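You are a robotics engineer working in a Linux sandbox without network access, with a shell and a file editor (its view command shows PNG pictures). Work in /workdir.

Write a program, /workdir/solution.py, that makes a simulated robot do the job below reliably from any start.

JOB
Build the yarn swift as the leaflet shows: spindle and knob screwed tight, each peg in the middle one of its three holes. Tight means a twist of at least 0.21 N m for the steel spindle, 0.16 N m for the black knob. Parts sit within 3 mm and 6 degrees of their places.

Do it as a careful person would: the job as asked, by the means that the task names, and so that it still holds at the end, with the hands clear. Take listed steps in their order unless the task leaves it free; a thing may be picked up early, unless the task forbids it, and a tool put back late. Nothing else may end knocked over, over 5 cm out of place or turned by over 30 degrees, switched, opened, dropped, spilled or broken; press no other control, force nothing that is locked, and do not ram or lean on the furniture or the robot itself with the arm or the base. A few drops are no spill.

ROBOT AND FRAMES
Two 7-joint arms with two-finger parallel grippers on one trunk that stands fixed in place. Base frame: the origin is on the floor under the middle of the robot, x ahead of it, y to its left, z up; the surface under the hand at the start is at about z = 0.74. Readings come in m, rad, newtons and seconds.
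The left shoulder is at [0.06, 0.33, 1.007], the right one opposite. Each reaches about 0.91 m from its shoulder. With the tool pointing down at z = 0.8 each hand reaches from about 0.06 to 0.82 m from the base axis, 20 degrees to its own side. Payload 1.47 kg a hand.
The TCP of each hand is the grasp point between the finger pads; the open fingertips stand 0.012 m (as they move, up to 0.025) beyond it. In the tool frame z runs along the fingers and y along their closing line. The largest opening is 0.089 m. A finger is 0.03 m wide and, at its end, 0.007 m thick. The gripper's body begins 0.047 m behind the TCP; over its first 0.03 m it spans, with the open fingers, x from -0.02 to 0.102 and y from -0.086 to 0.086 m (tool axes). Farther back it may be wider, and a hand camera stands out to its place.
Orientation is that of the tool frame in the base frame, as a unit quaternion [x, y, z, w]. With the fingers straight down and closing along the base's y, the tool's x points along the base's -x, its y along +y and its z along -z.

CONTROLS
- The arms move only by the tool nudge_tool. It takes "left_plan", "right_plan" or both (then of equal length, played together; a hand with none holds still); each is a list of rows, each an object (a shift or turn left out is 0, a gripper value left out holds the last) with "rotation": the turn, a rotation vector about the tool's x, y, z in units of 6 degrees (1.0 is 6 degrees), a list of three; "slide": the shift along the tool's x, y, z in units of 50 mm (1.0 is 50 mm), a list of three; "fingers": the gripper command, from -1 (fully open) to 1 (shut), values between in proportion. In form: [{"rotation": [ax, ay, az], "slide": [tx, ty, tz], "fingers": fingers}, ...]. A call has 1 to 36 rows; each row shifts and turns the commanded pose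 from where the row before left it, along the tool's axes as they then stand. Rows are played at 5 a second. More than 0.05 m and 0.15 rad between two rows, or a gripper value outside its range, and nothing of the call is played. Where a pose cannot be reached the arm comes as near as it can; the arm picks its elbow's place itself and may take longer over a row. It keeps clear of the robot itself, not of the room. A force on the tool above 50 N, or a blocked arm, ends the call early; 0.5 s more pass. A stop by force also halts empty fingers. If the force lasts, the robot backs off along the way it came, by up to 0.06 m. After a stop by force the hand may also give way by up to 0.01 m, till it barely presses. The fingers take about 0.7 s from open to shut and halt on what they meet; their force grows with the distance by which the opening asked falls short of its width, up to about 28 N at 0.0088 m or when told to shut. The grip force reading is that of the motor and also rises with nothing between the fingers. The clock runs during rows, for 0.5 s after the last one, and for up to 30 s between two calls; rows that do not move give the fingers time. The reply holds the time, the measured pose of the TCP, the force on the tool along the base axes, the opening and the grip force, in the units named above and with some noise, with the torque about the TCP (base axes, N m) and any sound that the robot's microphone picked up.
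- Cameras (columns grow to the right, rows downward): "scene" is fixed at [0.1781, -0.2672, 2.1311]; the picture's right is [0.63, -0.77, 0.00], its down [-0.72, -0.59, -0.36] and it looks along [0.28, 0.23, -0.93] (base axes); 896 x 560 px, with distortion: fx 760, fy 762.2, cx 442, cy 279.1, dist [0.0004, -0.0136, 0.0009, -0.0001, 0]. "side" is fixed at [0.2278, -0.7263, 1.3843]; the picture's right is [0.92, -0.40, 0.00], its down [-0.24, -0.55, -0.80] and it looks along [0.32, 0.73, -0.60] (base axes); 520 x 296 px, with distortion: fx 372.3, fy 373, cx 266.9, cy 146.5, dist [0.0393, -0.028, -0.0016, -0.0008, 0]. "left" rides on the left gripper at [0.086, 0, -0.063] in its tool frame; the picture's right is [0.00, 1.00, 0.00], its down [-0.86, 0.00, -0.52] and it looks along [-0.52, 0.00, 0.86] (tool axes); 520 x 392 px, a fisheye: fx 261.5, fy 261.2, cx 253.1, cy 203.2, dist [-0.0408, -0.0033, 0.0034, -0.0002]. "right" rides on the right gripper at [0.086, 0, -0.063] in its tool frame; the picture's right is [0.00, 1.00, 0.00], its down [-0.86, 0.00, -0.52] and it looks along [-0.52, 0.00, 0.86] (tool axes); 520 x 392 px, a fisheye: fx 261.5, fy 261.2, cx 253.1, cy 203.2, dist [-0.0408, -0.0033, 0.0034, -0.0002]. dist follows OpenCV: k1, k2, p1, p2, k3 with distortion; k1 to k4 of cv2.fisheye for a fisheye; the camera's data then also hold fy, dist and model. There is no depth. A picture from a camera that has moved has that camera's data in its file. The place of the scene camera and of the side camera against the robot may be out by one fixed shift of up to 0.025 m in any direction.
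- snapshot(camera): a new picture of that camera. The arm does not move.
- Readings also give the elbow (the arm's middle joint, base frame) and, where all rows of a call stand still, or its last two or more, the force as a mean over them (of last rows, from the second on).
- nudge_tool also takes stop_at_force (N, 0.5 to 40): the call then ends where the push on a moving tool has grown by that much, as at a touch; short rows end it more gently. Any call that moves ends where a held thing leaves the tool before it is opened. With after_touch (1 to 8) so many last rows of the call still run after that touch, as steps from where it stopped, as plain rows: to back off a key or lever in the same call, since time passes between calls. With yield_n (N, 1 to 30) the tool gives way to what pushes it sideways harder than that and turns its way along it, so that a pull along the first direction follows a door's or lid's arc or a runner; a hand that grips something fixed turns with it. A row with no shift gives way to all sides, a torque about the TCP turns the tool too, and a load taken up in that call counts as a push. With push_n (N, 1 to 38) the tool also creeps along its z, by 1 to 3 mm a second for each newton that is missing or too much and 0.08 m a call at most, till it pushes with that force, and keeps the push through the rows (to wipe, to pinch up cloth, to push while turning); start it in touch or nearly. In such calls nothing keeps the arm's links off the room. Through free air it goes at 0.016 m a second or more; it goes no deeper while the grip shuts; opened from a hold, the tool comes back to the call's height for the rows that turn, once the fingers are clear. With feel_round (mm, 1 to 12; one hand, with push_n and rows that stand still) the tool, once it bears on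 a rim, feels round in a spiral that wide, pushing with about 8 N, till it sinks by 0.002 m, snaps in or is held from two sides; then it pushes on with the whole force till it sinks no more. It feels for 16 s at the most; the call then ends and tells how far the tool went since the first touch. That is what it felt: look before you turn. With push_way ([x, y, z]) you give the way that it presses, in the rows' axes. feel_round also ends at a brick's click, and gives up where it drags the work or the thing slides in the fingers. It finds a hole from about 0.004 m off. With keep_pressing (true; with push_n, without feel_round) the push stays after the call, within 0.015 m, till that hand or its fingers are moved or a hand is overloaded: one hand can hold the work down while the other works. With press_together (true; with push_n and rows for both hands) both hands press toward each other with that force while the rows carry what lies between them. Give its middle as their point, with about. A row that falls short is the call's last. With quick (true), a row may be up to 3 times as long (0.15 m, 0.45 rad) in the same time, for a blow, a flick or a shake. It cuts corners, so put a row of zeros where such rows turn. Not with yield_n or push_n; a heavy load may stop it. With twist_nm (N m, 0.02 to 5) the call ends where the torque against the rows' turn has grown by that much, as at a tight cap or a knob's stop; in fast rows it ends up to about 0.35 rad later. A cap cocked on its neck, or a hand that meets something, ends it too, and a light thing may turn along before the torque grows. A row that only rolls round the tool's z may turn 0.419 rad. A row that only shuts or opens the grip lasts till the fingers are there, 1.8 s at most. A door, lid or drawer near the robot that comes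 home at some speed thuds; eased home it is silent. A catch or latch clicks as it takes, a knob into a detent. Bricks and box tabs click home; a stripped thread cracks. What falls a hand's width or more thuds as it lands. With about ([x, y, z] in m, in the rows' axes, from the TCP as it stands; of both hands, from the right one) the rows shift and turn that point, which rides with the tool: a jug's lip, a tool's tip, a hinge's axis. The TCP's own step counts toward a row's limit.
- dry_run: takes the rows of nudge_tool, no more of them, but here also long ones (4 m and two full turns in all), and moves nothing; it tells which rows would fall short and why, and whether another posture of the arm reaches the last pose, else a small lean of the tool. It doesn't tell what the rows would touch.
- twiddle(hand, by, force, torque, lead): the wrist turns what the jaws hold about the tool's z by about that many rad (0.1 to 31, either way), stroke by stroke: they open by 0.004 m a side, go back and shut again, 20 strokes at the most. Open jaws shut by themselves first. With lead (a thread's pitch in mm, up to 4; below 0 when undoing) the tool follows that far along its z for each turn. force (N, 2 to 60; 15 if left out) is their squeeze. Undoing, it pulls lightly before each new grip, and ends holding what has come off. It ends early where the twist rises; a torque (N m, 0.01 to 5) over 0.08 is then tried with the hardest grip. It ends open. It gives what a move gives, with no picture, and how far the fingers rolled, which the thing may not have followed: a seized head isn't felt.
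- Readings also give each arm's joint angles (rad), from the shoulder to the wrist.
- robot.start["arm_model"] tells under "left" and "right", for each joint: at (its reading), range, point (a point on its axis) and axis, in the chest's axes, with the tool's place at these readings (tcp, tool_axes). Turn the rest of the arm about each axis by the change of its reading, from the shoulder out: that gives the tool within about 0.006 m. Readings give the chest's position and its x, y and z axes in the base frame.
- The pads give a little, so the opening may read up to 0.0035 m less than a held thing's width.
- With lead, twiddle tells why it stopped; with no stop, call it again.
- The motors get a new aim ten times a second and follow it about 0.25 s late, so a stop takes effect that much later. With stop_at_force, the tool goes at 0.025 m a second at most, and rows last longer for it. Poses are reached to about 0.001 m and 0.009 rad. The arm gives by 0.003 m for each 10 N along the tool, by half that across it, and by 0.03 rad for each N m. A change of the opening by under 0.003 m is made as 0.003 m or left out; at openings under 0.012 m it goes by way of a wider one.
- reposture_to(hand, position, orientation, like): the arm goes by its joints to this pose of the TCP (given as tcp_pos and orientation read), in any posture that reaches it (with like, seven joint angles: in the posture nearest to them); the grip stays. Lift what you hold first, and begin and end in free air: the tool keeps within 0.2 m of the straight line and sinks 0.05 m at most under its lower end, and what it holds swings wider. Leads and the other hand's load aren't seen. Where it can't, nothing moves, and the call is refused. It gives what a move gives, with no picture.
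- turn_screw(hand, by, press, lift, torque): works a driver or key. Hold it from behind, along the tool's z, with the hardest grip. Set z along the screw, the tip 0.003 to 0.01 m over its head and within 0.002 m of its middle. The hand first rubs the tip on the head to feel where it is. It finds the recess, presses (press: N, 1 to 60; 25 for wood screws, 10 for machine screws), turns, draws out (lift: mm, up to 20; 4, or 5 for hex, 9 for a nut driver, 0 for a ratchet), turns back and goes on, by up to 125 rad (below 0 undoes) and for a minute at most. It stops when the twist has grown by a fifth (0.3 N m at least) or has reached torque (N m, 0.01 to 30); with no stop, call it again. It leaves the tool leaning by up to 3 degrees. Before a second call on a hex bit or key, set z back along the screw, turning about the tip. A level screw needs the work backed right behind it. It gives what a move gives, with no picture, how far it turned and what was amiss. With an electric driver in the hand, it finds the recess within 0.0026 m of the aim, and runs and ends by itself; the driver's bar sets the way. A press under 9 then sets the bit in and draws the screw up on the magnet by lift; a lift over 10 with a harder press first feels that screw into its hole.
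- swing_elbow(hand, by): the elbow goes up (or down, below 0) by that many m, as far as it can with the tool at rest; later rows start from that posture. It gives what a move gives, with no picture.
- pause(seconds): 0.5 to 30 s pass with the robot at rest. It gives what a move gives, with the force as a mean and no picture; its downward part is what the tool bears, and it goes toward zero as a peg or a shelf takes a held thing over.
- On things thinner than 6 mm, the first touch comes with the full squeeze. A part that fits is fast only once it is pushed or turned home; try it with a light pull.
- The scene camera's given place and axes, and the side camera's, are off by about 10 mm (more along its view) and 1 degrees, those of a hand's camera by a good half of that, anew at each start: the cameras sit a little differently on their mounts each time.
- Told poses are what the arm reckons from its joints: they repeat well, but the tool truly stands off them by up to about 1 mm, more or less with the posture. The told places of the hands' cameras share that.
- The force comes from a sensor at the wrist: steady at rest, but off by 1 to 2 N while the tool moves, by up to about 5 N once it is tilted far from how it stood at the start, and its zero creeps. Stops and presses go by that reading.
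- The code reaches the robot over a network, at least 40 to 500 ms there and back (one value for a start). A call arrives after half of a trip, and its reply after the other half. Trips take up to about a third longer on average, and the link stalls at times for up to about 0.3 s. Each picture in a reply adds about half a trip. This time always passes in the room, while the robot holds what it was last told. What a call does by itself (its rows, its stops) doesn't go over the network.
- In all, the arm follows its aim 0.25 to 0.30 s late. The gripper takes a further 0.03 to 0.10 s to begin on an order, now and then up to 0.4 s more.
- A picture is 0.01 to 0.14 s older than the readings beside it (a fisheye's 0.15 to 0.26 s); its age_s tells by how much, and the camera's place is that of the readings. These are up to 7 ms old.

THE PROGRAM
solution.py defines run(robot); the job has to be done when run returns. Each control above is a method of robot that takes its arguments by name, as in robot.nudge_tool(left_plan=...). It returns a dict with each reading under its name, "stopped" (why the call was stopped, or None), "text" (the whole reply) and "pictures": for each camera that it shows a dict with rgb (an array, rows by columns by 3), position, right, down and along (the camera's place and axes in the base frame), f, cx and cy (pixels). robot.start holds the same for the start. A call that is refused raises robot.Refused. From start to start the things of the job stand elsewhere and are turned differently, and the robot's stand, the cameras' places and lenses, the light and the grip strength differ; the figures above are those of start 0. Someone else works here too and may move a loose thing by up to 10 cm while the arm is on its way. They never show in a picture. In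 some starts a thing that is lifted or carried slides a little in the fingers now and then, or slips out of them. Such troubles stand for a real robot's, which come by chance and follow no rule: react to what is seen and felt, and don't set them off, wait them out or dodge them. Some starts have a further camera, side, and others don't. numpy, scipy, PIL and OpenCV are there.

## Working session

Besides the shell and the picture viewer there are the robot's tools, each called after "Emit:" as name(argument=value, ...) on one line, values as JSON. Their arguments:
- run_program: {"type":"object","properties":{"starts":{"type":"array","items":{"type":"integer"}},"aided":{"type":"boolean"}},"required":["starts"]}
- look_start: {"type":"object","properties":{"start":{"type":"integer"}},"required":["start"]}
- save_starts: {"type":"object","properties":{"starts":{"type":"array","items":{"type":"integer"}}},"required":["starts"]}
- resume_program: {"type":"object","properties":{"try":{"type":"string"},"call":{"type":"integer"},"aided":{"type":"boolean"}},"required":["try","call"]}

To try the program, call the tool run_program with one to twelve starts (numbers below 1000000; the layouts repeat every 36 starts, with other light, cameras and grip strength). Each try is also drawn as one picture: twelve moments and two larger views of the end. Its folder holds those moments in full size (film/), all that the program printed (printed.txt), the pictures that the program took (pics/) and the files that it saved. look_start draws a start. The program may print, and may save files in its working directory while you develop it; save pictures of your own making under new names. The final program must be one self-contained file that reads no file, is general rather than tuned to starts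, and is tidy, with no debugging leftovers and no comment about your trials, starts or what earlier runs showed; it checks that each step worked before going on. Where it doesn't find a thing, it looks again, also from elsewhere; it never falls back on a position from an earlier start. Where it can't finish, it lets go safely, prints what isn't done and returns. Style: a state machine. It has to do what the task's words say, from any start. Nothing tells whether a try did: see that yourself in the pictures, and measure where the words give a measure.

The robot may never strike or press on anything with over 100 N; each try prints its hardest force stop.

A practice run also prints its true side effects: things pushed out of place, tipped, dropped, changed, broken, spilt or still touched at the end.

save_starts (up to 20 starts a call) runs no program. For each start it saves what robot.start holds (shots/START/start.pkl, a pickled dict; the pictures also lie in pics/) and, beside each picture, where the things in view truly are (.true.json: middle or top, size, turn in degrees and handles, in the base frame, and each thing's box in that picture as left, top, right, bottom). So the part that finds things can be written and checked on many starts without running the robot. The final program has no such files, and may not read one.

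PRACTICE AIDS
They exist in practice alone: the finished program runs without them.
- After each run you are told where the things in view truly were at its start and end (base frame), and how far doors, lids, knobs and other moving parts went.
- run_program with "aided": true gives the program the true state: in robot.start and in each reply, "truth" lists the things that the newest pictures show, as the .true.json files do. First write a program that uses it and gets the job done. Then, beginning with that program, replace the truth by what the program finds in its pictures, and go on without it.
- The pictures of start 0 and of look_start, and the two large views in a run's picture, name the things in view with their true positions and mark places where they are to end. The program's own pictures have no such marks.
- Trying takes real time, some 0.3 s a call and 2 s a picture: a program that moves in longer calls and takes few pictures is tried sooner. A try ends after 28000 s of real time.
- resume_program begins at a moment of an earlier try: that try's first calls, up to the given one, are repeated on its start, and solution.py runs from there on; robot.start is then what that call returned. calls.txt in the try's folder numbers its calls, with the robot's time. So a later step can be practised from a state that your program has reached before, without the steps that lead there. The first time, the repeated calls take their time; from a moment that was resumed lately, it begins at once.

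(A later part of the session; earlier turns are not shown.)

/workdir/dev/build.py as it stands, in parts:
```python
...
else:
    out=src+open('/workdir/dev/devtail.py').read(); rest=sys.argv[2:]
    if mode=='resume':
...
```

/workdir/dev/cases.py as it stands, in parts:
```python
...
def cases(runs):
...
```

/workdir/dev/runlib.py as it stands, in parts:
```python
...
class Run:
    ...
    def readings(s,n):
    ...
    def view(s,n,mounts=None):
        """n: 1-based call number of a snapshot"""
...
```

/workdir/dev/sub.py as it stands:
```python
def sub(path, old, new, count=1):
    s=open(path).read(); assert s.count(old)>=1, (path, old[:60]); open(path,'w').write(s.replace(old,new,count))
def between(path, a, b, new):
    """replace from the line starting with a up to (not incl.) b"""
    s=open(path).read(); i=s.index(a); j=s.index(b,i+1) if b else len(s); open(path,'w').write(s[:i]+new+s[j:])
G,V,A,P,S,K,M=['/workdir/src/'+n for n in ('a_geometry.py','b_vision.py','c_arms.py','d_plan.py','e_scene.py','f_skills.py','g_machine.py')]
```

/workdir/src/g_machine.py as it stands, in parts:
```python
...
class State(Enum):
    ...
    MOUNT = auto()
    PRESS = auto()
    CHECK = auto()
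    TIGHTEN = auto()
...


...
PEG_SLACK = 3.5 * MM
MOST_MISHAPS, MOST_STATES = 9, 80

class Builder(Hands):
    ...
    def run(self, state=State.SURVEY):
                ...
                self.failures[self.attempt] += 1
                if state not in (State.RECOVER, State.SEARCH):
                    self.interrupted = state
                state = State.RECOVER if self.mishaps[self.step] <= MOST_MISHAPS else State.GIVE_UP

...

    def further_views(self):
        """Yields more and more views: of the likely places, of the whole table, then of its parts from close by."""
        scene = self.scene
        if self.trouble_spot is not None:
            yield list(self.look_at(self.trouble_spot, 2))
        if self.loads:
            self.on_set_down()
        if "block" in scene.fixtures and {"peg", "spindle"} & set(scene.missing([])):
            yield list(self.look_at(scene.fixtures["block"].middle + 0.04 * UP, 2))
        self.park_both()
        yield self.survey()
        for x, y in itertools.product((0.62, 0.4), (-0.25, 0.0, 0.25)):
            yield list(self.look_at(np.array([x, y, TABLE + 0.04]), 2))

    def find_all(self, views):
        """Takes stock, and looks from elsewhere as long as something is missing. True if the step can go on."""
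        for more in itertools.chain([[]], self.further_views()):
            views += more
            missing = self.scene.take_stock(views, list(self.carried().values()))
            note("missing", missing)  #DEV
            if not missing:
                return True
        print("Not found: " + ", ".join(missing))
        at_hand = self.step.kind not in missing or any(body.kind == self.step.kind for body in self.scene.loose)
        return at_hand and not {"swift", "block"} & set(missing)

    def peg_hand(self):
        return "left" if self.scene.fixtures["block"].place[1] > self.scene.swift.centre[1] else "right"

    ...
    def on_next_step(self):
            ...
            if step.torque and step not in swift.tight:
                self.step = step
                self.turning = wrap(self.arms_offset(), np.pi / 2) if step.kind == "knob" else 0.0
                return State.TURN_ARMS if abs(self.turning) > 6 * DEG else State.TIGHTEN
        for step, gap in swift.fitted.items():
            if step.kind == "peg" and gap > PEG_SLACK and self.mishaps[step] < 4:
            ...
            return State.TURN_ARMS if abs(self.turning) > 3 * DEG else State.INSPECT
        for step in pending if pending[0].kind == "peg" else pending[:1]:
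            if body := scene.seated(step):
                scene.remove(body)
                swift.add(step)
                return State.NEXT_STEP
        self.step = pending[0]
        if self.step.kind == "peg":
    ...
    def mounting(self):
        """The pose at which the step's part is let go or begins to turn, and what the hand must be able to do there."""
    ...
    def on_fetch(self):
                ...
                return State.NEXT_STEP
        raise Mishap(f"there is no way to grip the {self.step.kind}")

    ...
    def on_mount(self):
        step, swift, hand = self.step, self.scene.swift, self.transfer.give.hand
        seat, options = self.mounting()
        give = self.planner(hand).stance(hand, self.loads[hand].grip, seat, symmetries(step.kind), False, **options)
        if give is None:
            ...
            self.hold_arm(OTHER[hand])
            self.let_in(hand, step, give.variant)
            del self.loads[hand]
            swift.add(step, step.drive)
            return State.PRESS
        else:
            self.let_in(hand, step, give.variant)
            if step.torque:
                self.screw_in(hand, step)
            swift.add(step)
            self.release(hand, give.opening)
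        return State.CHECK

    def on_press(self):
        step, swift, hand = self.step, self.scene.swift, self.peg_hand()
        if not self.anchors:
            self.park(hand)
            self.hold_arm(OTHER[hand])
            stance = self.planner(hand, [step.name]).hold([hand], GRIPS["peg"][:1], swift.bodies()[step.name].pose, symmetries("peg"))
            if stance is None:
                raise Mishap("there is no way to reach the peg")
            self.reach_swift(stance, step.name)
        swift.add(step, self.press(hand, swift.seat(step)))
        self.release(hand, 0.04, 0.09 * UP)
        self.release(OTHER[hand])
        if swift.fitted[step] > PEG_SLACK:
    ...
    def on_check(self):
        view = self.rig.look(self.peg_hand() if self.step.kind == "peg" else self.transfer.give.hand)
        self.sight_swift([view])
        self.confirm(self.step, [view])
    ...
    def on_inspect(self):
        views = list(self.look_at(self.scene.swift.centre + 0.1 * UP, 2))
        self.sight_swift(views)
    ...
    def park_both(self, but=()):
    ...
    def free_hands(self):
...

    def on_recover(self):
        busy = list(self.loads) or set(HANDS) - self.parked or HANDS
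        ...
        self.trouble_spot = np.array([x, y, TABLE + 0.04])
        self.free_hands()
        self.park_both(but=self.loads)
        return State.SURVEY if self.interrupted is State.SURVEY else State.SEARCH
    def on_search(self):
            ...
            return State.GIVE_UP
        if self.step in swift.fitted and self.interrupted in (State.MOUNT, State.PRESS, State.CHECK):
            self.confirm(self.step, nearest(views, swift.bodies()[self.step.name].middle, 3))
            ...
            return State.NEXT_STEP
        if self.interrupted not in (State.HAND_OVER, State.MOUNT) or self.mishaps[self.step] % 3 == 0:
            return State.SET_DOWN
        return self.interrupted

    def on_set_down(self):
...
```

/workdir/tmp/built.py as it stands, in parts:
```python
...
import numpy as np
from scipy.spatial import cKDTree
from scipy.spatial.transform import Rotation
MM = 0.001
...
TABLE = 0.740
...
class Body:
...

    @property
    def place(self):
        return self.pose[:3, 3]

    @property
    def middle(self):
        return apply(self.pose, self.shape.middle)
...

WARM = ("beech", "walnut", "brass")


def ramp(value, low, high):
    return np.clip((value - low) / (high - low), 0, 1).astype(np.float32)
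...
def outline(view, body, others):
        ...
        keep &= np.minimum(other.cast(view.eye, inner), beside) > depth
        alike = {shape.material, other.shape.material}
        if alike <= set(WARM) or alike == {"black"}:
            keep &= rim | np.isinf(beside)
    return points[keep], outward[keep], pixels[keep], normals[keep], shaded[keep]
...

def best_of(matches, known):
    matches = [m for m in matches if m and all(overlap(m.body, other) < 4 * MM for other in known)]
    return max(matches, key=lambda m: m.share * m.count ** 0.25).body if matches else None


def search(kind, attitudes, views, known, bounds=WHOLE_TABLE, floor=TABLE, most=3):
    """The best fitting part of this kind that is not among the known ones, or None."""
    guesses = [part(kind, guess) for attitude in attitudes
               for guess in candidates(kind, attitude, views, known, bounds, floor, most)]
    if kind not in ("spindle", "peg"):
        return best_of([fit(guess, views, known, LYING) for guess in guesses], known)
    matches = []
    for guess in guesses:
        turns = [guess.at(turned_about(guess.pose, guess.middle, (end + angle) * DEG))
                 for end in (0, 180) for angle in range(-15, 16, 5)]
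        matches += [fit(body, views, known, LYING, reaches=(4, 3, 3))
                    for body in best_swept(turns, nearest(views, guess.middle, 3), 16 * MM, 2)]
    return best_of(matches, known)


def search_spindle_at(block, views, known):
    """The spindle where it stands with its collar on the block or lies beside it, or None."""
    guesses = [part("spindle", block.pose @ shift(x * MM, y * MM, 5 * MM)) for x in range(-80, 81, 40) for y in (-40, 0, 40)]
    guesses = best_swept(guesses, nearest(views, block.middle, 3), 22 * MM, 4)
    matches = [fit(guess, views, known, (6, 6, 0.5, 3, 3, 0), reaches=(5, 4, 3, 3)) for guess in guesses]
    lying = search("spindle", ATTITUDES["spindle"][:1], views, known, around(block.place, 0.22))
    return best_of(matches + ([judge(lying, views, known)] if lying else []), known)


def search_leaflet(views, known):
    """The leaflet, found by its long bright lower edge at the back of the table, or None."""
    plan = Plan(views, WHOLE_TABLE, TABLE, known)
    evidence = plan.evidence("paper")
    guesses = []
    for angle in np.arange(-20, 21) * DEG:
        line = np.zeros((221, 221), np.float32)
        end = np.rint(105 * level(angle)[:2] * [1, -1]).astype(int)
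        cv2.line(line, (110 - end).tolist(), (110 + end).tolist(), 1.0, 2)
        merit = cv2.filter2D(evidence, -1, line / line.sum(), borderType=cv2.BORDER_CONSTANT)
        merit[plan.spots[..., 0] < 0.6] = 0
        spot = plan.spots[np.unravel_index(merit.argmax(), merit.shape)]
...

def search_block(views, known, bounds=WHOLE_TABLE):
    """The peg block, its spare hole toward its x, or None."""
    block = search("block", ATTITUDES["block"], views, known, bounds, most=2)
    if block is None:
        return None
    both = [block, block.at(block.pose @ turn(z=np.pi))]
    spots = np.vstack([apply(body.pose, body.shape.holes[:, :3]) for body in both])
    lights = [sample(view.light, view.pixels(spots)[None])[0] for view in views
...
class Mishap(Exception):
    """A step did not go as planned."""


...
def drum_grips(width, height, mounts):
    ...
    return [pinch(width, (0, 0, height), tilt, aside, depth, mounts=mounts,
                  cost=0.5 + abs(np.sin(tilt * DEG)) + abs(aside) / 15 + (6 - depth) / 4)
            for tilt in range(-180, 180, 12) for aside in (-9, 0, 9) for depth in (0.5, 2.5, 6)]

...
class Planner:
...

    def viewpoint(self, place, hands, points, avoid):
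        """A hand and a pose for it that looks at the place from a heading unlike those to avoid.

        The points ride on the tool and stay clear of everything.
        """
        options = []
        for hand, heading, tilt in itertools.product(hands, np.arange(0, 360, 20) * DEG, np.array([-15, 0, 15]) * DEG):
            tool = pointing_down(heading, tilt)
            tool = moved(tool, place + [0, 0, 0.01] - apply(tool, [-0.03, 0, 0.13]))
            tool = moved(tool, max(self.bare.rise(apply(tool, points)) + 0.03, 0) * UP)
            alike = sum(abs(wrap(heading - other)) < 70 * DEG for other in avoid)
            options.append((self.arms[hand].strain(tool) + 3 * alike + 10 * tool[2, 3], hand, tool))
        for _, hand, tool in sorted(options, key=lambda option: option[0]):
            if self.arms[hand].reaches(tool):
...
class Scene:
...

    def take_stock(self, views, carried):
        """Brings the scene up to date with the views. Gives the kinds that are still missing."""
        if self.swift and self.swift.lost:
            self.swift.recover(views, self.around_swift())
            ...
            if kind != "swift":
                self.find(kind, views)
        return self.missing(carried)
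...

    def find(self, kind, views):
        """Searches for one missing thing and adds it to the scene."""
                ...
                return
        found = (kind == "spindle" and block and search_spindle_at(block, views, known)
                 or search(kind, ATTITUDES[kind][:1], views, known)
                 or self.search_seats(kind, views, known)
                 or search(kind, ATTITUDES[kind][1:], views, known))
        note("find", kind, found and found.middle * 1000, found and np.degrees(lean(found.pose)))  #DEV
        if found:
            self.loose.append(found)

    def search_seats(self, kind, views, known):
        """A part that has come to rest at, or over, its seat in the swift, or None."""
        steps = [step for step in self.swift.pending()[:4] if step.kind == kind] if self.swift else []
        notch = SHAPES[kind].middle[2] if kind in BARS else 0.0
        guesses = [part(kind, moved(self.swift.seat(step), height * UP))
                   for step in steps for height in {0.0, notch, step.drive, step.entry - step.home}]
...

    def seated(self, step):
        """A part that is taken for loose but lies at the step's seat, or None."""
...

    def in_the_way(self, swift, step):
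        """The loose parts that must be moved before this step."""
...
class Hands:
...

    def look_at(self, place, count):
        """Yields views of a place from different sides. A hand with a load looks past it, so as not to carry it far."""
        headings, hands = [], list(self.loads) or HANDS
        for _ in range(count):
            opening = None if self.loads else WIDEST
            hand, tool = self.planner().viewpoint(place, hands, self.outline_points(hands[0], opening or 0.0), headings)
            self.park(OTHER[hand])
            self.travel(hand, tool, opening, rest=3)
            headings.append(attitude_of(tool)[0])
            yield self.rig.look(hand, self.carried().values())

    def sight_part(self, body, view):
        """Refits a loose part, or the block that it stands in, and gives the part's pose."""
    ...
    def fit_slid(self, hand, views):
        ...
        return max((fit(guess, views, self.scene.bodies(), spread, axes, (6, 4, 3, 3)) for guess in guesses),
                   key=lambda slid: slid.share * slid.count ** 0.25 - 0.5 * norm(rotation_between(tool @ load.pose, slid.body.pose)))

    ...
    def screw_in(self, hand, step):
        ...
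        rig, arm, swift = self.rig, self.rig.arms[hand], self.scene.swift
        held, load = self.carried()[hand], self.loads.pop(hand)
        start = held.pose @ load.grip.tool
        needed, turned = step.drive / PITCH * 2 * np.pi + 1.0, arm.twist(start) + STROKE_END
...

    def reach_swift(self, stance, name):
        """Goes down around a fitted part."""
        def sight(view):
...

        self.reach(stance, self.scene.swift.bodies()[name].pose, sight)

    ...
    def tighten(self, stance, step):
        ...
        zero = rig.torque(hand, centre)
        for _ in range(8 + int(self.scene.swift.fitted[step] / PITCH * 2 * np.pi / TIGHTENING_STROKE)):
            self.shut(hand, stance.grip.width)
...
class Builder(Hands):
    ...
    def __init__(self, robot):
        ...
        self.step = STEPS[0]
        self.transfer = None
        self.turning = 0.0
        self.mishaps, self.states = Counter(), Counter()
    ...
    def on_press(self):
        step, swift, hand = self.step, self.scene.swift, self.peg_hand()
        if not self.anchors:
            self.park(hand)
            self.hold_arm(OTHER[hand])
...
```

```bash
cd /workdir && cat > tmp/p6.py <<'E'
import sys; sys.path.insert(0,'/workdir/dev')
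from sub import *
sub(G,'from scipy.spatial import cKDTree','from scipy.ndimage import map_coordinates\nfrom scipy.spatial import cKDTree')
sub(V,'''        alike = {shape.material, other.shape.material}
        if alike <= set(WARM) or alike == {"black"}:
''','''        if other.shape.material in ALIKE.get(shape.material, ()):
''')
sub(V,'''WARM = ("beech", "walnut", "brass")
''','''WARM = ("beech", "walnut", "brass")
# The materials against which a part's outline cannot be made out.
ALIKE = {"beech": WARM, "walnut": WARM, "brass": ("brass",), "black": ("black",)}
''')
sub(V,'''    @property
    def refuted(self):''','''    @property
    def merit(self):
        return self.share * self.count ** 0.25

    @property
    def refuted(self):''')
sub(K,'key=lambda slid: slid.share * slid.count ** 0.25 - 0.5','key=lambda slid: slid.merit - 0.5')
between(V,'def best_of(matches, known):','def search_leaflet','''def best_of(matches, known):
    """The best of the matches that hold and leave room for the known things, or None."""
    matches = [m for m in matches if m and all(overlap(m.body, other) < 4 * MM for other in known)]
    return max(matches, key=lambda m: m.merit, default=None)


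def search(kind, attitudes, views, known, bounds=WHOLE_TABLE, most=3):
    """The best match for a part of this kind that lies on the table and is not among the known ones, or None."""
    guesses = [part(kind, guess) for attitude in attitudes
               for guess in candidates(kind, attitude, views, known, bounds, TABLE, most)]
    if kind not in ("spindle", "peg"):
        return best_of([fit(guess, views, known, LYING) for guess in guesses], known)
    matches = []
    for guess in guesses:
        turns = [guess.at(turned_about(guess.pose, guess.middle, (end + angle) * DEG))
                 for end in (0, 180) for angle in range(-15, 16, 5)]
        matches += [fit(body, views, known, LYING, reaches=(4, 3, 3))
                    for body in best_swept(turns, nearest(views, guess.middle, 3), 16 * MM, 2)]
    return best_of(matches, known)


def search_spindle_at(block, views, known):
    """The best match for the spindle where it stands with its collar on the block or lies beside it, or None."""
    guesses = [part("spindle", block.pose @ shift(x * MM, y * MM, 5 * MM)) for x in range(-80, 81, 40) for y in (-40, 0, 40)]
    guesses = best_swept(guesses, nearest(views, block.middle, 3), 22 * MM, 4)
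    matches = [fit(guess, views, known, (6, 6, 0.5, 3, 3, 0), reaches=(5, 4, 3, 3)) for guess in guesses]
    return best_of(matches + [search("spindle", ATTITUDES["spindle"][:1], views, known, around(block.place, 0.22))], known)


def fallen_candidates(kind, views, known, place, most):
    """The poses, at any height and attitude near a place, in which a part best fills what looks like its material."""
    shape, dice = SHAPES[kind], np.random.default_rng(0)
    cell, heights = np.array([CELL, CELL, 6 * MM]), TABLE + np.arange(3, 126, 6) * MM
    tops = [np.inf if body.shape.material in (shape.material, "paper") else body.skin()[:, 2].max() for body in known]
    plans = [Plan(views, around(place, 0.28), height, [body for body, top in zip(known, tops) if top > height + 3 * MM])
             for height in heights]
    volume, origin = np.dstack([plan.evidence(shape.material) for plan in plans]), plans[0].spots[0, 0]
    half = np.ptp(shape.corners, axis=0) / 2
    cloud = dice.uniform(-1, 1, (20000, 3)) * (half + 0.012)
    depths = shape.distance(cloud + shape.middle)
    probes = np.vstack([cloud[depths < 0][:80], cloud[(depths > 5 * MM) & (depths < 0.012)][:80]])

    def merits(turns, middles):
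        points = probes @ turns.transpose(0, 2, 1) + middles[:, None]
        evidence = map_coordinates(volume, ((points - origin) / cell).T, order=1, mode="nearest").T
        return evidence[:, :80].mean(1) - 0.6 * evidence[:, 80:].mean(1) - 30 * np.maximum(TABLE - points[:, :80, 2].min(1), 0)

    odds = volume.ravel().astype(float) ** 4 + 1e-12
    middles = origin + cell * np.transpose(np.unravel_index(dice.choice(len(odds), 6000, p=odds / odds.sum()), volume.shape))
    turns = Rotation.random(6000, dice).as_matrix()
    likely = np.argsort(-merits(turns, middles))[:200]
    turns, middles = turns[likely], middles[likely]
    best, strides = merits(turns, middles), np.r_[6 * MM + 0.2 * half, 0.012 / np.maximum(half[[1, 0, 0]], half[[2, 2, 1]])]
    for scale in np.geomspace(1, 0.08, 120):
        steps = scale * strides * dice.normal(size=(200, 6)) * dice.integers(2, size=(200, 6))
        tried = turns @ Rotation.from_rotvec(steps[:, 3:]).as_matrix(), middles + (turns @ steps[:, :3, None])[..., 0]
        better = (merit := merits(*tried)) > best
        turns[better], middles[better], best[better] = tried[0][better], tried[1][better], merit[better]
    found = []
    for k in np.argsort(-best)[:np.sum(best > 0.2)]:
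        body = part(kind, pose(turns[k], middles[k]) @ shift(*-shape.middle))
        if len(found) < most and all(other.distance(body.skin()).max() > 0.25 * shape.radius for other in found):
            found.append(body)
    return found


def search_fallen(kind, views, known, place):
    """The best match for a part that has fallen near a place, and may lean or lie on other things, or None."""
    views, matches, middle = nearest(views, place, 5, 0.45), [], SHAPES[kind].middle
    for guess in fallen_candidates(kind, views, known, place, 4):
        if len(guess.shape.boxes):
            level_roll = np.arctan2(-guess.pose[2, 1], guess.pose[2, 2])
            twins = [turn(x=start + roll * DEG) for start in (0, level_roll) for roll in (0, 90, 180, 270)]
        else:
            twins = [np.eye(4), turn(x=np.pi)]
        matches += [fit(guess.at(guess.pose @ shift(*middle) @ twin @ shift(*-middle)), views, known,
                        (8, 8, 8, 12, 12, 12), reaches=(8, 6, 4, 3, 3)) for twin in twins]
    return best_of(matches, known)


''')
sub(V,'''    block = search("block", ATTITUDES["block"], views, known, bounds, most=2)
    if block is None:
        return None
    both = [block, block.at(block.pose @ turn(z=np.pi))]
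''','''    match = search("block", ATTITUDES["block"], views, known, most=2)
    if match is None:
        return None
    both = [match.body, match.body.at(match.body.pose @ turn(z=np.pi))]
''')
sub(V,'def search_block(views, known, bounds=WHOLE_TABLE):','def search_block(views, known):')
sub(S,'''    def take_stock(self, views, carried):
        """Brings the scene up to date with the views. Gives the kinds that are still missing."""
''','''    def take_stock(self, views, carried, place):
        """Brings the scene up to date with the views. Gives the kinds that are still missing.

        place: where a part may have fallen, or None.
        """
''')
sub(S,'self.find(kind, views)','self.find(kind, views, place)')
sub(S,'def find(self, kind, views):','def find(self, kind, views, place):')
between(S,'        found = (kind == "spindle" and block','    def search_seats','''        found = (kind == "spindle" and block and search_spindle_at(block, views, known)
                 or search(kind, ATTITUDES[kind][:1], views, known))
        if place is not None and not (found and found.share > 0.85):
            rivals = [found, self.search_seats(kind, views, known), search(kind, ATTITUDES[kind][1:], views, known)]
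            found, fallen = best_of(rivals, []), search_fallen(kind, views, known, place)
            note("rivals", [r and (np.round(r.body.middle * 1000), round(np.degrees(lean(r.body.pose))), round(r.share, 2), r.count) for r in rivals + [fallen]])  #DEV
            if fallen and not (found and found.share > 0.88 * fallen.share):
                found = fallen
        note("find", kind, found and found.body.middle * 1000, found and np.degrees(lean(found.body.pose)), found and found.share)  #DEV
        if found:
            self.loose.append(found.body)

''')
sub(S,'"""A part that has come to rest at, or over, its seat in the swift, or None."""','"""The best match for a part that has come to rest at, or over, its seat in the swift, or None."""')
between(S,'    def seated(self, step):','    def in_the_way','''    def adopt(self, step):
        """Takes a loose part for fitted if it lies at the step's seat, or has only to be driven home. True if there is one."""
        for body in self.parts_for(step):
            seat = part(step.kind, self.swift.seat(step))
            gap = np.clip((body.middle - seat.middle)[2], 0, step.drive)
            if seat.distance(body.skin() - gap * UP).max() < 3 * MM:
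                self.remove(body)
                self.swift.add(step, gap)
                return True
        return False

''')
sub(M,'''        for step in pending if pending[0].kind == "peg" else pending[:1]:
            if body := scene.seated(step):
                scene.remove(body)
                swift.add(step)
                return State.NEXT_STEP
''','''        if any(map(scene.adopt, pending if pending[0].kind == "peg" else pending[:1])):
            return State.NEXT_STEP
''')
sub(P,'''cost=0.5 + abs(np.sin(tilt * DEG)) + abs(aside) / 15 + (6 - depth) / 4)
            for tilt in range(-180, 180, 12) for aside in (-9, 0, 9) for depth in (0.5, 2.5, 6)]''','''cost=cost + abs(np.sin(tilt * DEG)) + abs(aside) / 15)
            for tilt in range(-180, 180, 12) for aside in (-9, 0, 9) for depth, cost in ((0.5, 3.5), (2.5, 1.4), (6, 0.5))]''')
# views
between(P,'    def viewpoint(','        for _, hand, tool in sorted(options','''    def viewpoint(self, place, hands, points, avoid):
        """A hand and a pose for it that looks down at the place aslant, from a heading unlike those to avoid.

        The points ride on the tool and stay clear of everything.
        """
        options = []
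        for hand, heading, tilt in itertools.product(hands, np.arange(0, 360, 20) * DEG, np.array([-15, 0, 15]) * DEG):
            tool = pointing_down(heading, tilt)
            tool = moved(tool, place + [0, 0, 0.01] - apply(tool, [-0.03, 0, 0.13]))
            tool = moved(tool, max(self.bare.rise(apply(tool, points)) + 0.03, 0) * UP)
            alike = sum(abs(wrap(heading - other)) < 90 * DEG for other in avoid)
            options.append((self.arms[hand].strain(tool) + 3 * alike + 10 * tool[2, 3] + (tilt < 0), hand, tool))
''')
# machine
between(M,'    def further_views(self):','    def peg_hand','''    def further_views(self):
        """Yields more and more views, each lot with the place it is of: the block, the whole table, then its parts from close by."""
        scene = self.scene
        if self.loads:
            self.on_set_down()
        if "block" in scene.fixtures and {"peg", "spindle"} & set(scene.missing([])):
            place = scene.fixtures["block"].middle + 0.04 * UP
            yield self.look_at(place, 2), place
        self.park_both()
        yield self.survey(), self.trouble_spot
        for x, y in itertools.product((0.62, 0.4), (-0.25, 0.0, 0.25)):
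            place = np.array([x, y, TABLE + 0.04])
            yield self.look_at(place, 2), place

    def find_all(self, views):
        """Takes stock, and looks from elsewhere as long as something is missing. True if the step can go on."""
        for more, place in itertools.chain([([], self.trouble_spot)], self.further_views()):
            views += more
            missing = self.scene.take_stock(views, list(self.carried().values()), place)
            note("missing", missing)  #DEV
            if not missing:
                return True
        print("Not found: " + ", ".join(missing))
        at_hand = self.step.kind not in missing or any(body.kind == self.step.kind for body in self.scene.loose)
        return at_hand and not {"swift", "block"} & set(missing)

''')
between(K,'    def look_at(self, place, count):','    def sight_part','''    def look_at(self, place, count):
        """Views of a place from different sides. A hand with a load looks past it, so as not to carry it far."""
        views, hands, opening = [], list(self.loads) or HANDS, None if self.loads else WIDEST
        for _ in range(count):
            headings = [attitude_of(view.tool)[0] for view in views]
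            hand, tool = self.planner().viewpoint(place, hands, self.outline_points(hands[0], opening or 0.0), headings)
            self.park(OTHER[hand])
            self.travel(hand, tool, opening, rest=3)
            views.append(self.rig.look(hand, self.carried().values()))
        return views

''')
sub(M,'views = list(self.look_at(self.scene.swift.centre + 0.1 * UP, 2))','views = self.look_at(self.scene.swift.centre + 0.1 * UP, 2)')
sub(M,'list(self.look_at(self.trouble_spot, 2))','self.look_at(self.trouble_spot, 2 if self.loads else 3)')
sub(A,'''    """A step did not go as planned."""
''','''    """A step did not go as planned. place: where to look for the trouble, if not under the hands."""

    def __init__(self, text, place=None):
        super().__init__(text)
        self.place = place
''')
sub(M,'''                if state not in (State.RECOVER, State.SEARCH):
                    self.interrupted = state
''','''                if state not in (State.RECOVER, State.SEARCH):
                    self.interrupted, self.trouble_spot = state, self.spot_of(mishap)
''')
between(M,'    def on_recover(self):','        self.free_hands()\n        self.park_both(but','''    def spot_of(self, mishap):
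        busy = list(self.loads) or set(HANDS) - self.parked or HANDS
        x, y, _ = np.mean([self.rig.pose(hand)[:3, 3] for hand in busy], 0) if mishap.place is None else mishap.place
        return np.array([x, y, TABLE + 0.04])

    def on_recover(self):
''')
sub(M,'raise Mishap(f"there is no way to grip the {self.step.kind}")','raise Mishap(f"there is no way to grip the {self.step.kind}", bodies[0].middle)')
sub(M,'MOST_MISHAPS, MOST_STATES = 9, 80','MOST_MISHAPS, MOST_STATES = 12, 100')
# screwing as a state
sub(M,'    PRESS = auto()\n','    SCREW = auto()\n    PRESS = auto()\n')
sub(M,'''                self.step = step
                self.turning = wrap(''','''                self.step = step
                if swift.fitted[step] > PITCH:
                    return State.SCREW
                self.turning = wrap(''')
sub(M,'''        else:
            self.let_in(hand, step, give.variant)
            if step.torque:
                self.screw_in(hand, step)
            swift.add(step)
            self.release(hand, give.opening)
        return State.CHECK
''','''        else:
            self.let_in(hand, step, give.variant)
            swift.add(step, step.drive)
            if step.torque:
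                return State.SCREW
            self.release(hand, give.opening)
        return State.CHECK

    def on_screw(self):
        step, swift = self.step, self.scene.swift
        if not self.loads:
            stance = self.planner(targets=[step.name]).hold(
                HANDS, GRIPS[step.kind][:1], swift.bodies()[step.name].pose, symmetries(step.kind), **self.mounting()[1])
            if stance is None:
                raise Mishap(f"there is no way to reach the {step.kind}")
            self.park(OTHER[stance.hand])
            part_pose = self.reach_swift(stance, step.name)
            self.shut(stance.hand, stance.grip.width)
            self.take_up(stance, swift.bodies()[step.name], part_pose)
        (hand, load), = self.loads.items()
        self.screw_in(hand, step)
        self.release(hand, load.grip.width + 0.022)
        return State.CHECK
''')
sub(M,'''        view = self.rig.look(self.peg_hand() if self.step.kind == "peg" else self.transfer.give.hand)
''','''        view = self.rig.look(self.peg_hand() if self.step.kind == "peg" else OTHER[min(self.parked)])
''')
between(K,'        held, load = self.carried()[hand], self.loads.pop(hand)\n','    def reach_swift','''        held, load, gap = self.carried()[hand], self.loads.pop(hand), swift.fitted[step]
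        start = held.pose @ load.grip.tool
        needed, turned = gap / PITCH * 2 * np.pi + 1.0, arm.twist(start) + STROKE_END
        seated = self.turn_about(hand, held.place, -turned, ROW_TURN, push_n=3, twist_nm=SNUG)
        for stroke in itertools.count():
            note("stroke", turned, (rig.pose(hand) - start)[:3, 3] * 1000, rig.force(hand), rig.readings[f"{hand}_moment"][2], seated)  #DEV
            if stroke == 1 and not self.has_caught(hand, load):
                del swift.fitted[step]
                self.loads[hand] = Load(held.at(inverse(load.grip.tool)), load.grip)
                raise Mishap("its thread has not caught")
            if stroke >= 1 and (seated or turned > needed - 0.5):
                swift.add(step)
                return
            swift.add(step, max(1 - turned / needed, 0) * gap)
            regrip = arm.upright(start[:3, 3] + (swift.fitted[step] - gap) * UP, arm.twist(rig.pose(hand)))
            rig.play(hand, [fingers_row(load.grip.width + 0.012)] + rig.rows(hand, straight(rig.pose(hand), regrip, 5 * MM))
                     + rig.roll_rows(arm.twist(regrip) - STROKE_END) + [STILL, fingers_row(0.0)])
            self.check_grip(hand, load.grip.width)
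            angle = min(arm.twist(rig.pose(hand)) + STROKE_END, max(needed - turned, 0.5))
            seated = rig.play(hand, rig.roll_rows(angle), push_n=3, twist_nm=SNUG)
            turned += angle

''')
sub(K,'''        """Goes down around a fitted part."""''','''        """Goes down around a fitted part, and gives its pose."""''')
sub(K,'        self.reach(stance, self.scene.swift.bodies()[name].pose, sight)','        return self.reach(stance, self.scene.swift.bodies()[name].pose, sight)')
sub(K,'for _ in range(8 + int(self.scene.swift.fitted[step] / PITCH * 2 * np.pi / TIGHTENING_STROKE)):','for _ in range(16):')
sub(M,'self.interrupted in (State.MOUNT, State.PRESS, State.CHECK):','self.interrupted in (State.MOUNT, State.SCREW, State.PRESS, State.CHECK):')
sub(M,'''        if self.interrupted not in (State.HAND_OVER, State.MOUNT) or self.mishaps[self.step] % 3 == 0:
            return State.SET_DOWN
        return self.interrupted
''','''        if self.interrupted not in (State.HAND_OVER, State.MOUNT, State.SCREW) or self.mishaps[self.step] % 3 == 0:
            return State.SET_DOWN
        return State.HAND_OVER if self.interrupted is State.HAND_OVER else State.MOUNT
''')
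sub(M,'''        step, swift, hand = self.step, self.scene.swift, self.transfer.give.hand
        seat, options = self.mounting()
''','''        step, swift, (hand,) = self.step, self.scene.swift, self.loads
        seat, options = self.mounting()
''')
E
python3 tmp/p6.py && python3 dev/build.py dev && grep -n "search(\|best_of(\|search_block\|search_seats" src/*.py | cut -c1-150; grep -n "def on_check" -A7 src/g_machine.py
```

```text
2674 lines
src/b_vision.py:392:def best_of(matches, known):
src/b_vision.py:398:def search(kind, attitudes, views, known, bounds=WHOLE_TABLE, most=3):
src/b_vision.py:403:        return best_of([fit(guess, views, known, LYING) for guess in guesses], known)
src/b_vision.py:410:    return best_of(matches, known)
src/b_vision.py:418:    return best_of(matches + [search("spindle", ATTITUDES["spindle"][:1], views, known, around(block.place, 0.22))], known)
src/b_vision.py:469:    return best_of(matches, known)
src/b_vision.py:491:def search_block(views, known):
src/b_vision.py:493:    match = search("block", ATTITUDES["block"], views, known, most=2)
src/e_scene.py:120:    def search(self, views, others):
src/e_scene.py:135:        self.lost = not self.search(views, others)
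src/e_scene.py:139:            if self.fitted and not self.search(views, others):
src/e_scene.py:215:            if found := (search_block if kind == "block" else search_leaflet)(views, known):
src/e_scene.py:227:                 or search(kind, ATTITUDES[kind][:1], views, known))
src/e_scene.py:229:            rivals = [found, self.search_seats(kind, views, known), search(kind, ATTITUDES[kind][1:], views, known)]
src/e_scene.py:230:            found, fallen = best_of(rivals, []), search_fallen(kind, views, known, place)
src/e_scene.py:238:    def search_seats(self, kind, views, known):
src/e_scene.py:244:        return best_of([fit(guess, nearest(views, guess.middle, 4), known, (1, 1, 2, 2, 2, 3)) for guess in guesses], self.loose)
src/g_machine.py:375:    def on_search(self):
266:    def on_check(self):
267-        view = self.rig.look(self.peg_hand() if self.step.kind == "peg" else OTHER[min(self.parked)])
268-        self.sight_swift([view])
269-        self.confirm(self.step, [view])
270-        self.failures.clear()
271-        return State.NEXT_STEP
272-
273-    def confirm(self, step, views):
```

```bash
cd /workdir && cat > tmp/p7.py <<'E'
import sys; sys.path.insert(0,'/workdir/dev')
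from sub import *
sub(M,'view = self.rig.look(self.peg_hand() if self.step.kind == "peg" else OTHER[min(self.parked)])','view = self.rig.look(self.fitter)')
sub(M,'''        self.transfer = None
''','''        self.transfer = self.fitter = None
''')
sub(M,'''        step, swift, (hand,) = self.step, self.scene.swift, self.loads
        seat, options = self.mounting()
''','''        step, swift, (hand,) = self.step, self.scene.swift, self.loads
        self.fitter, (seat, options) = hand, self.mounting()
''')
sub(M,'''        (hand, load), = self.loads.items()
        self.screw_in(hand, step)
        self.release(hand, load.grip.width + 0.022)
''','''        (self.fitter, load), = self.loads.items()
        self.screw_in(self.fitter, step)
        self.release(self.fitter, load.grip.width + 0.022)
''')
sub(M,'''        step, swift, hand = self.step, self.scene.swift, self.peg_hand()
        if not self.anchors:
''','''        step, swift = self.step, self.scene.swift
        hand = self.fitter = self.peg_hand()
        if not self.anchors:
''')
E
python3 tmp/p7.py; cat > dev/t63.py <<'E'
"""offline: the program's own find on logged drop cases. t63.py NVIEWS RUN..."""
from cases import *
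nv=int(sys.argv[1]); only=[a for a in sys.argv[2:] if ':' in a]
for label,R,b,kind,snaps,T in cases([a for a in sys.argv[2:] if ':' not in a]):
    if only and label not in only: continue
    views=[R.view(n) for n in snaps[:nv]]; t0=time.time(); DEV['notes'].clear(); before=list(b.scene.loose)
    miss=b.scene.take_stock(views,[],b.trouble_spot)
    new=[x for x in b.scene.loose if x not in before and x.kind==kind]
    print(label,kind,len(views),'tilt',T and T['tilt'],'->',[(((x.middle-T['centre'])*1000).round(1),round(np.degrees(lean(x.pose)))) if T else x.middle for x in new],miss,'%.0fs'%(time.time()-t0))
    for l in DEV['notes']:
        if 'rivals' in l or 'gone' in l: print('      ',l.replace('array','').replace('np.float64','').replace('.,',',').replace(' ','')[:260])
E
cd dev && python3 t63.py 2 030_start{1,2,5,8,16,17,20,21}
```

```text
030_1:85 spindle 2 tilt 63 -> [(array([ 0.6,  1.3, -1.3]), 60)] [] 5s
       0rivals[None,None,(([528,27,794.]),0,(0.55),60),(([510,30,767.]),60,(0.92),212)]
030_2:68 walnut foot 2 tilt 0 -> [(array([ 0.1,  1.3, -0. ]), 0)] [] 1s
030_2:161 spacer 2 tilt 90 -> [(array([-0.3, -2.1, -2.6]), 89)] [] 2s
       0rivals[None,None,None,(([535,-234,750.]),89,(0.95),93)]
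030_5:178 beech arm 2 tilt 90 -> [(array([-0.3, -0.3, -0. ]), 90)] [] 7s
       0goneknob0.0245
       0rivals[None,None,(([453,2,754.]),90,(0.72),374),(([452,1,754.]),88,(0.71),374)]
030_5:278 ring 2 tilt 0 -> [(array([-0. , -0.5,  1.7]), 2)] [] 3s
       0rivals[None,(([529,-132,840.]),2,(0.68),47),None,None]
030_8:248 walnut arm 2 tilt 82 -> [(array([-0.3,  0.5,  3.1]), 83)] [] 8s
       0rivals[None,None,None,(([401,37,808.]),83,(0.68),294)]
030_16:56 walnut foot 2 tilt 6 -> [(array([-1.2,  0.1, -2.2]), 5)] [] 7s
       0rivals[None,(([525,-32,762.]),5,(0.85),290),None,(([526,-32,762.]),6,(0.92),295)]
030_16:108 spindle 2 tilt 0 -> [(array([-0.1, -0.2, -1.9]), 0)] [] 5s
       0rivals[None,(([522,-31,804.]),0,(0.92),134),(([566,-10,794.]),0,(0.55),60),(([528,-22,816.]),24,(0.53),85)]
030_17:168 ring 2 tilt 0 -> [(array([-1.1, -0.2, -0.9]), 1)] [] 3s
       0rivals[None,(([530,-30,811.]),1,(0.66),49),None,None]
030_17:271 beech arm 2 tilt 0 -> [(array([-0.7, -0.2, -1.3]), 2)] [] 7s
       0rivals[None,None,None,(([487,11,774.]),2,(0.98),373)]
030_20:134 spacer 2 tilt 90 -> [(array([ 1.2, -0.3,  1.3]), 87)] [] 2s
       0rivals[None,None,(([626,-210,753.]),90,(0.67),79),(([626,-210,754.]),87,(0.99),104)]
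030_21:74 spindle 2 tilt 120 -> [(array([11.4, 10.4, 12.7]), 142)] [] 6s
       0rivals[None,None,None,(([555,204,783.]),142,(0.46),72)]
```

```bash
cd /workdir; ls; wc -l src/*.py; ls runs | tail -12
```

```text
dev
pics
runs
shots
solution.py
src
start0
tmp
   312 src/a_geometry.py
   549 src/b_vision.py
   203 src/c_arms.py
   312 src/d_plan.py
   322 src/e_scene.py
   443 src/f_skills.py
   421 src/g_machine.py
  2562 total
029_start20
029_start34
029_start6
029_start9
030_start1
030_start16
030_start17
030_start2
030_start20
030_start21
030_start5
030_start8
```

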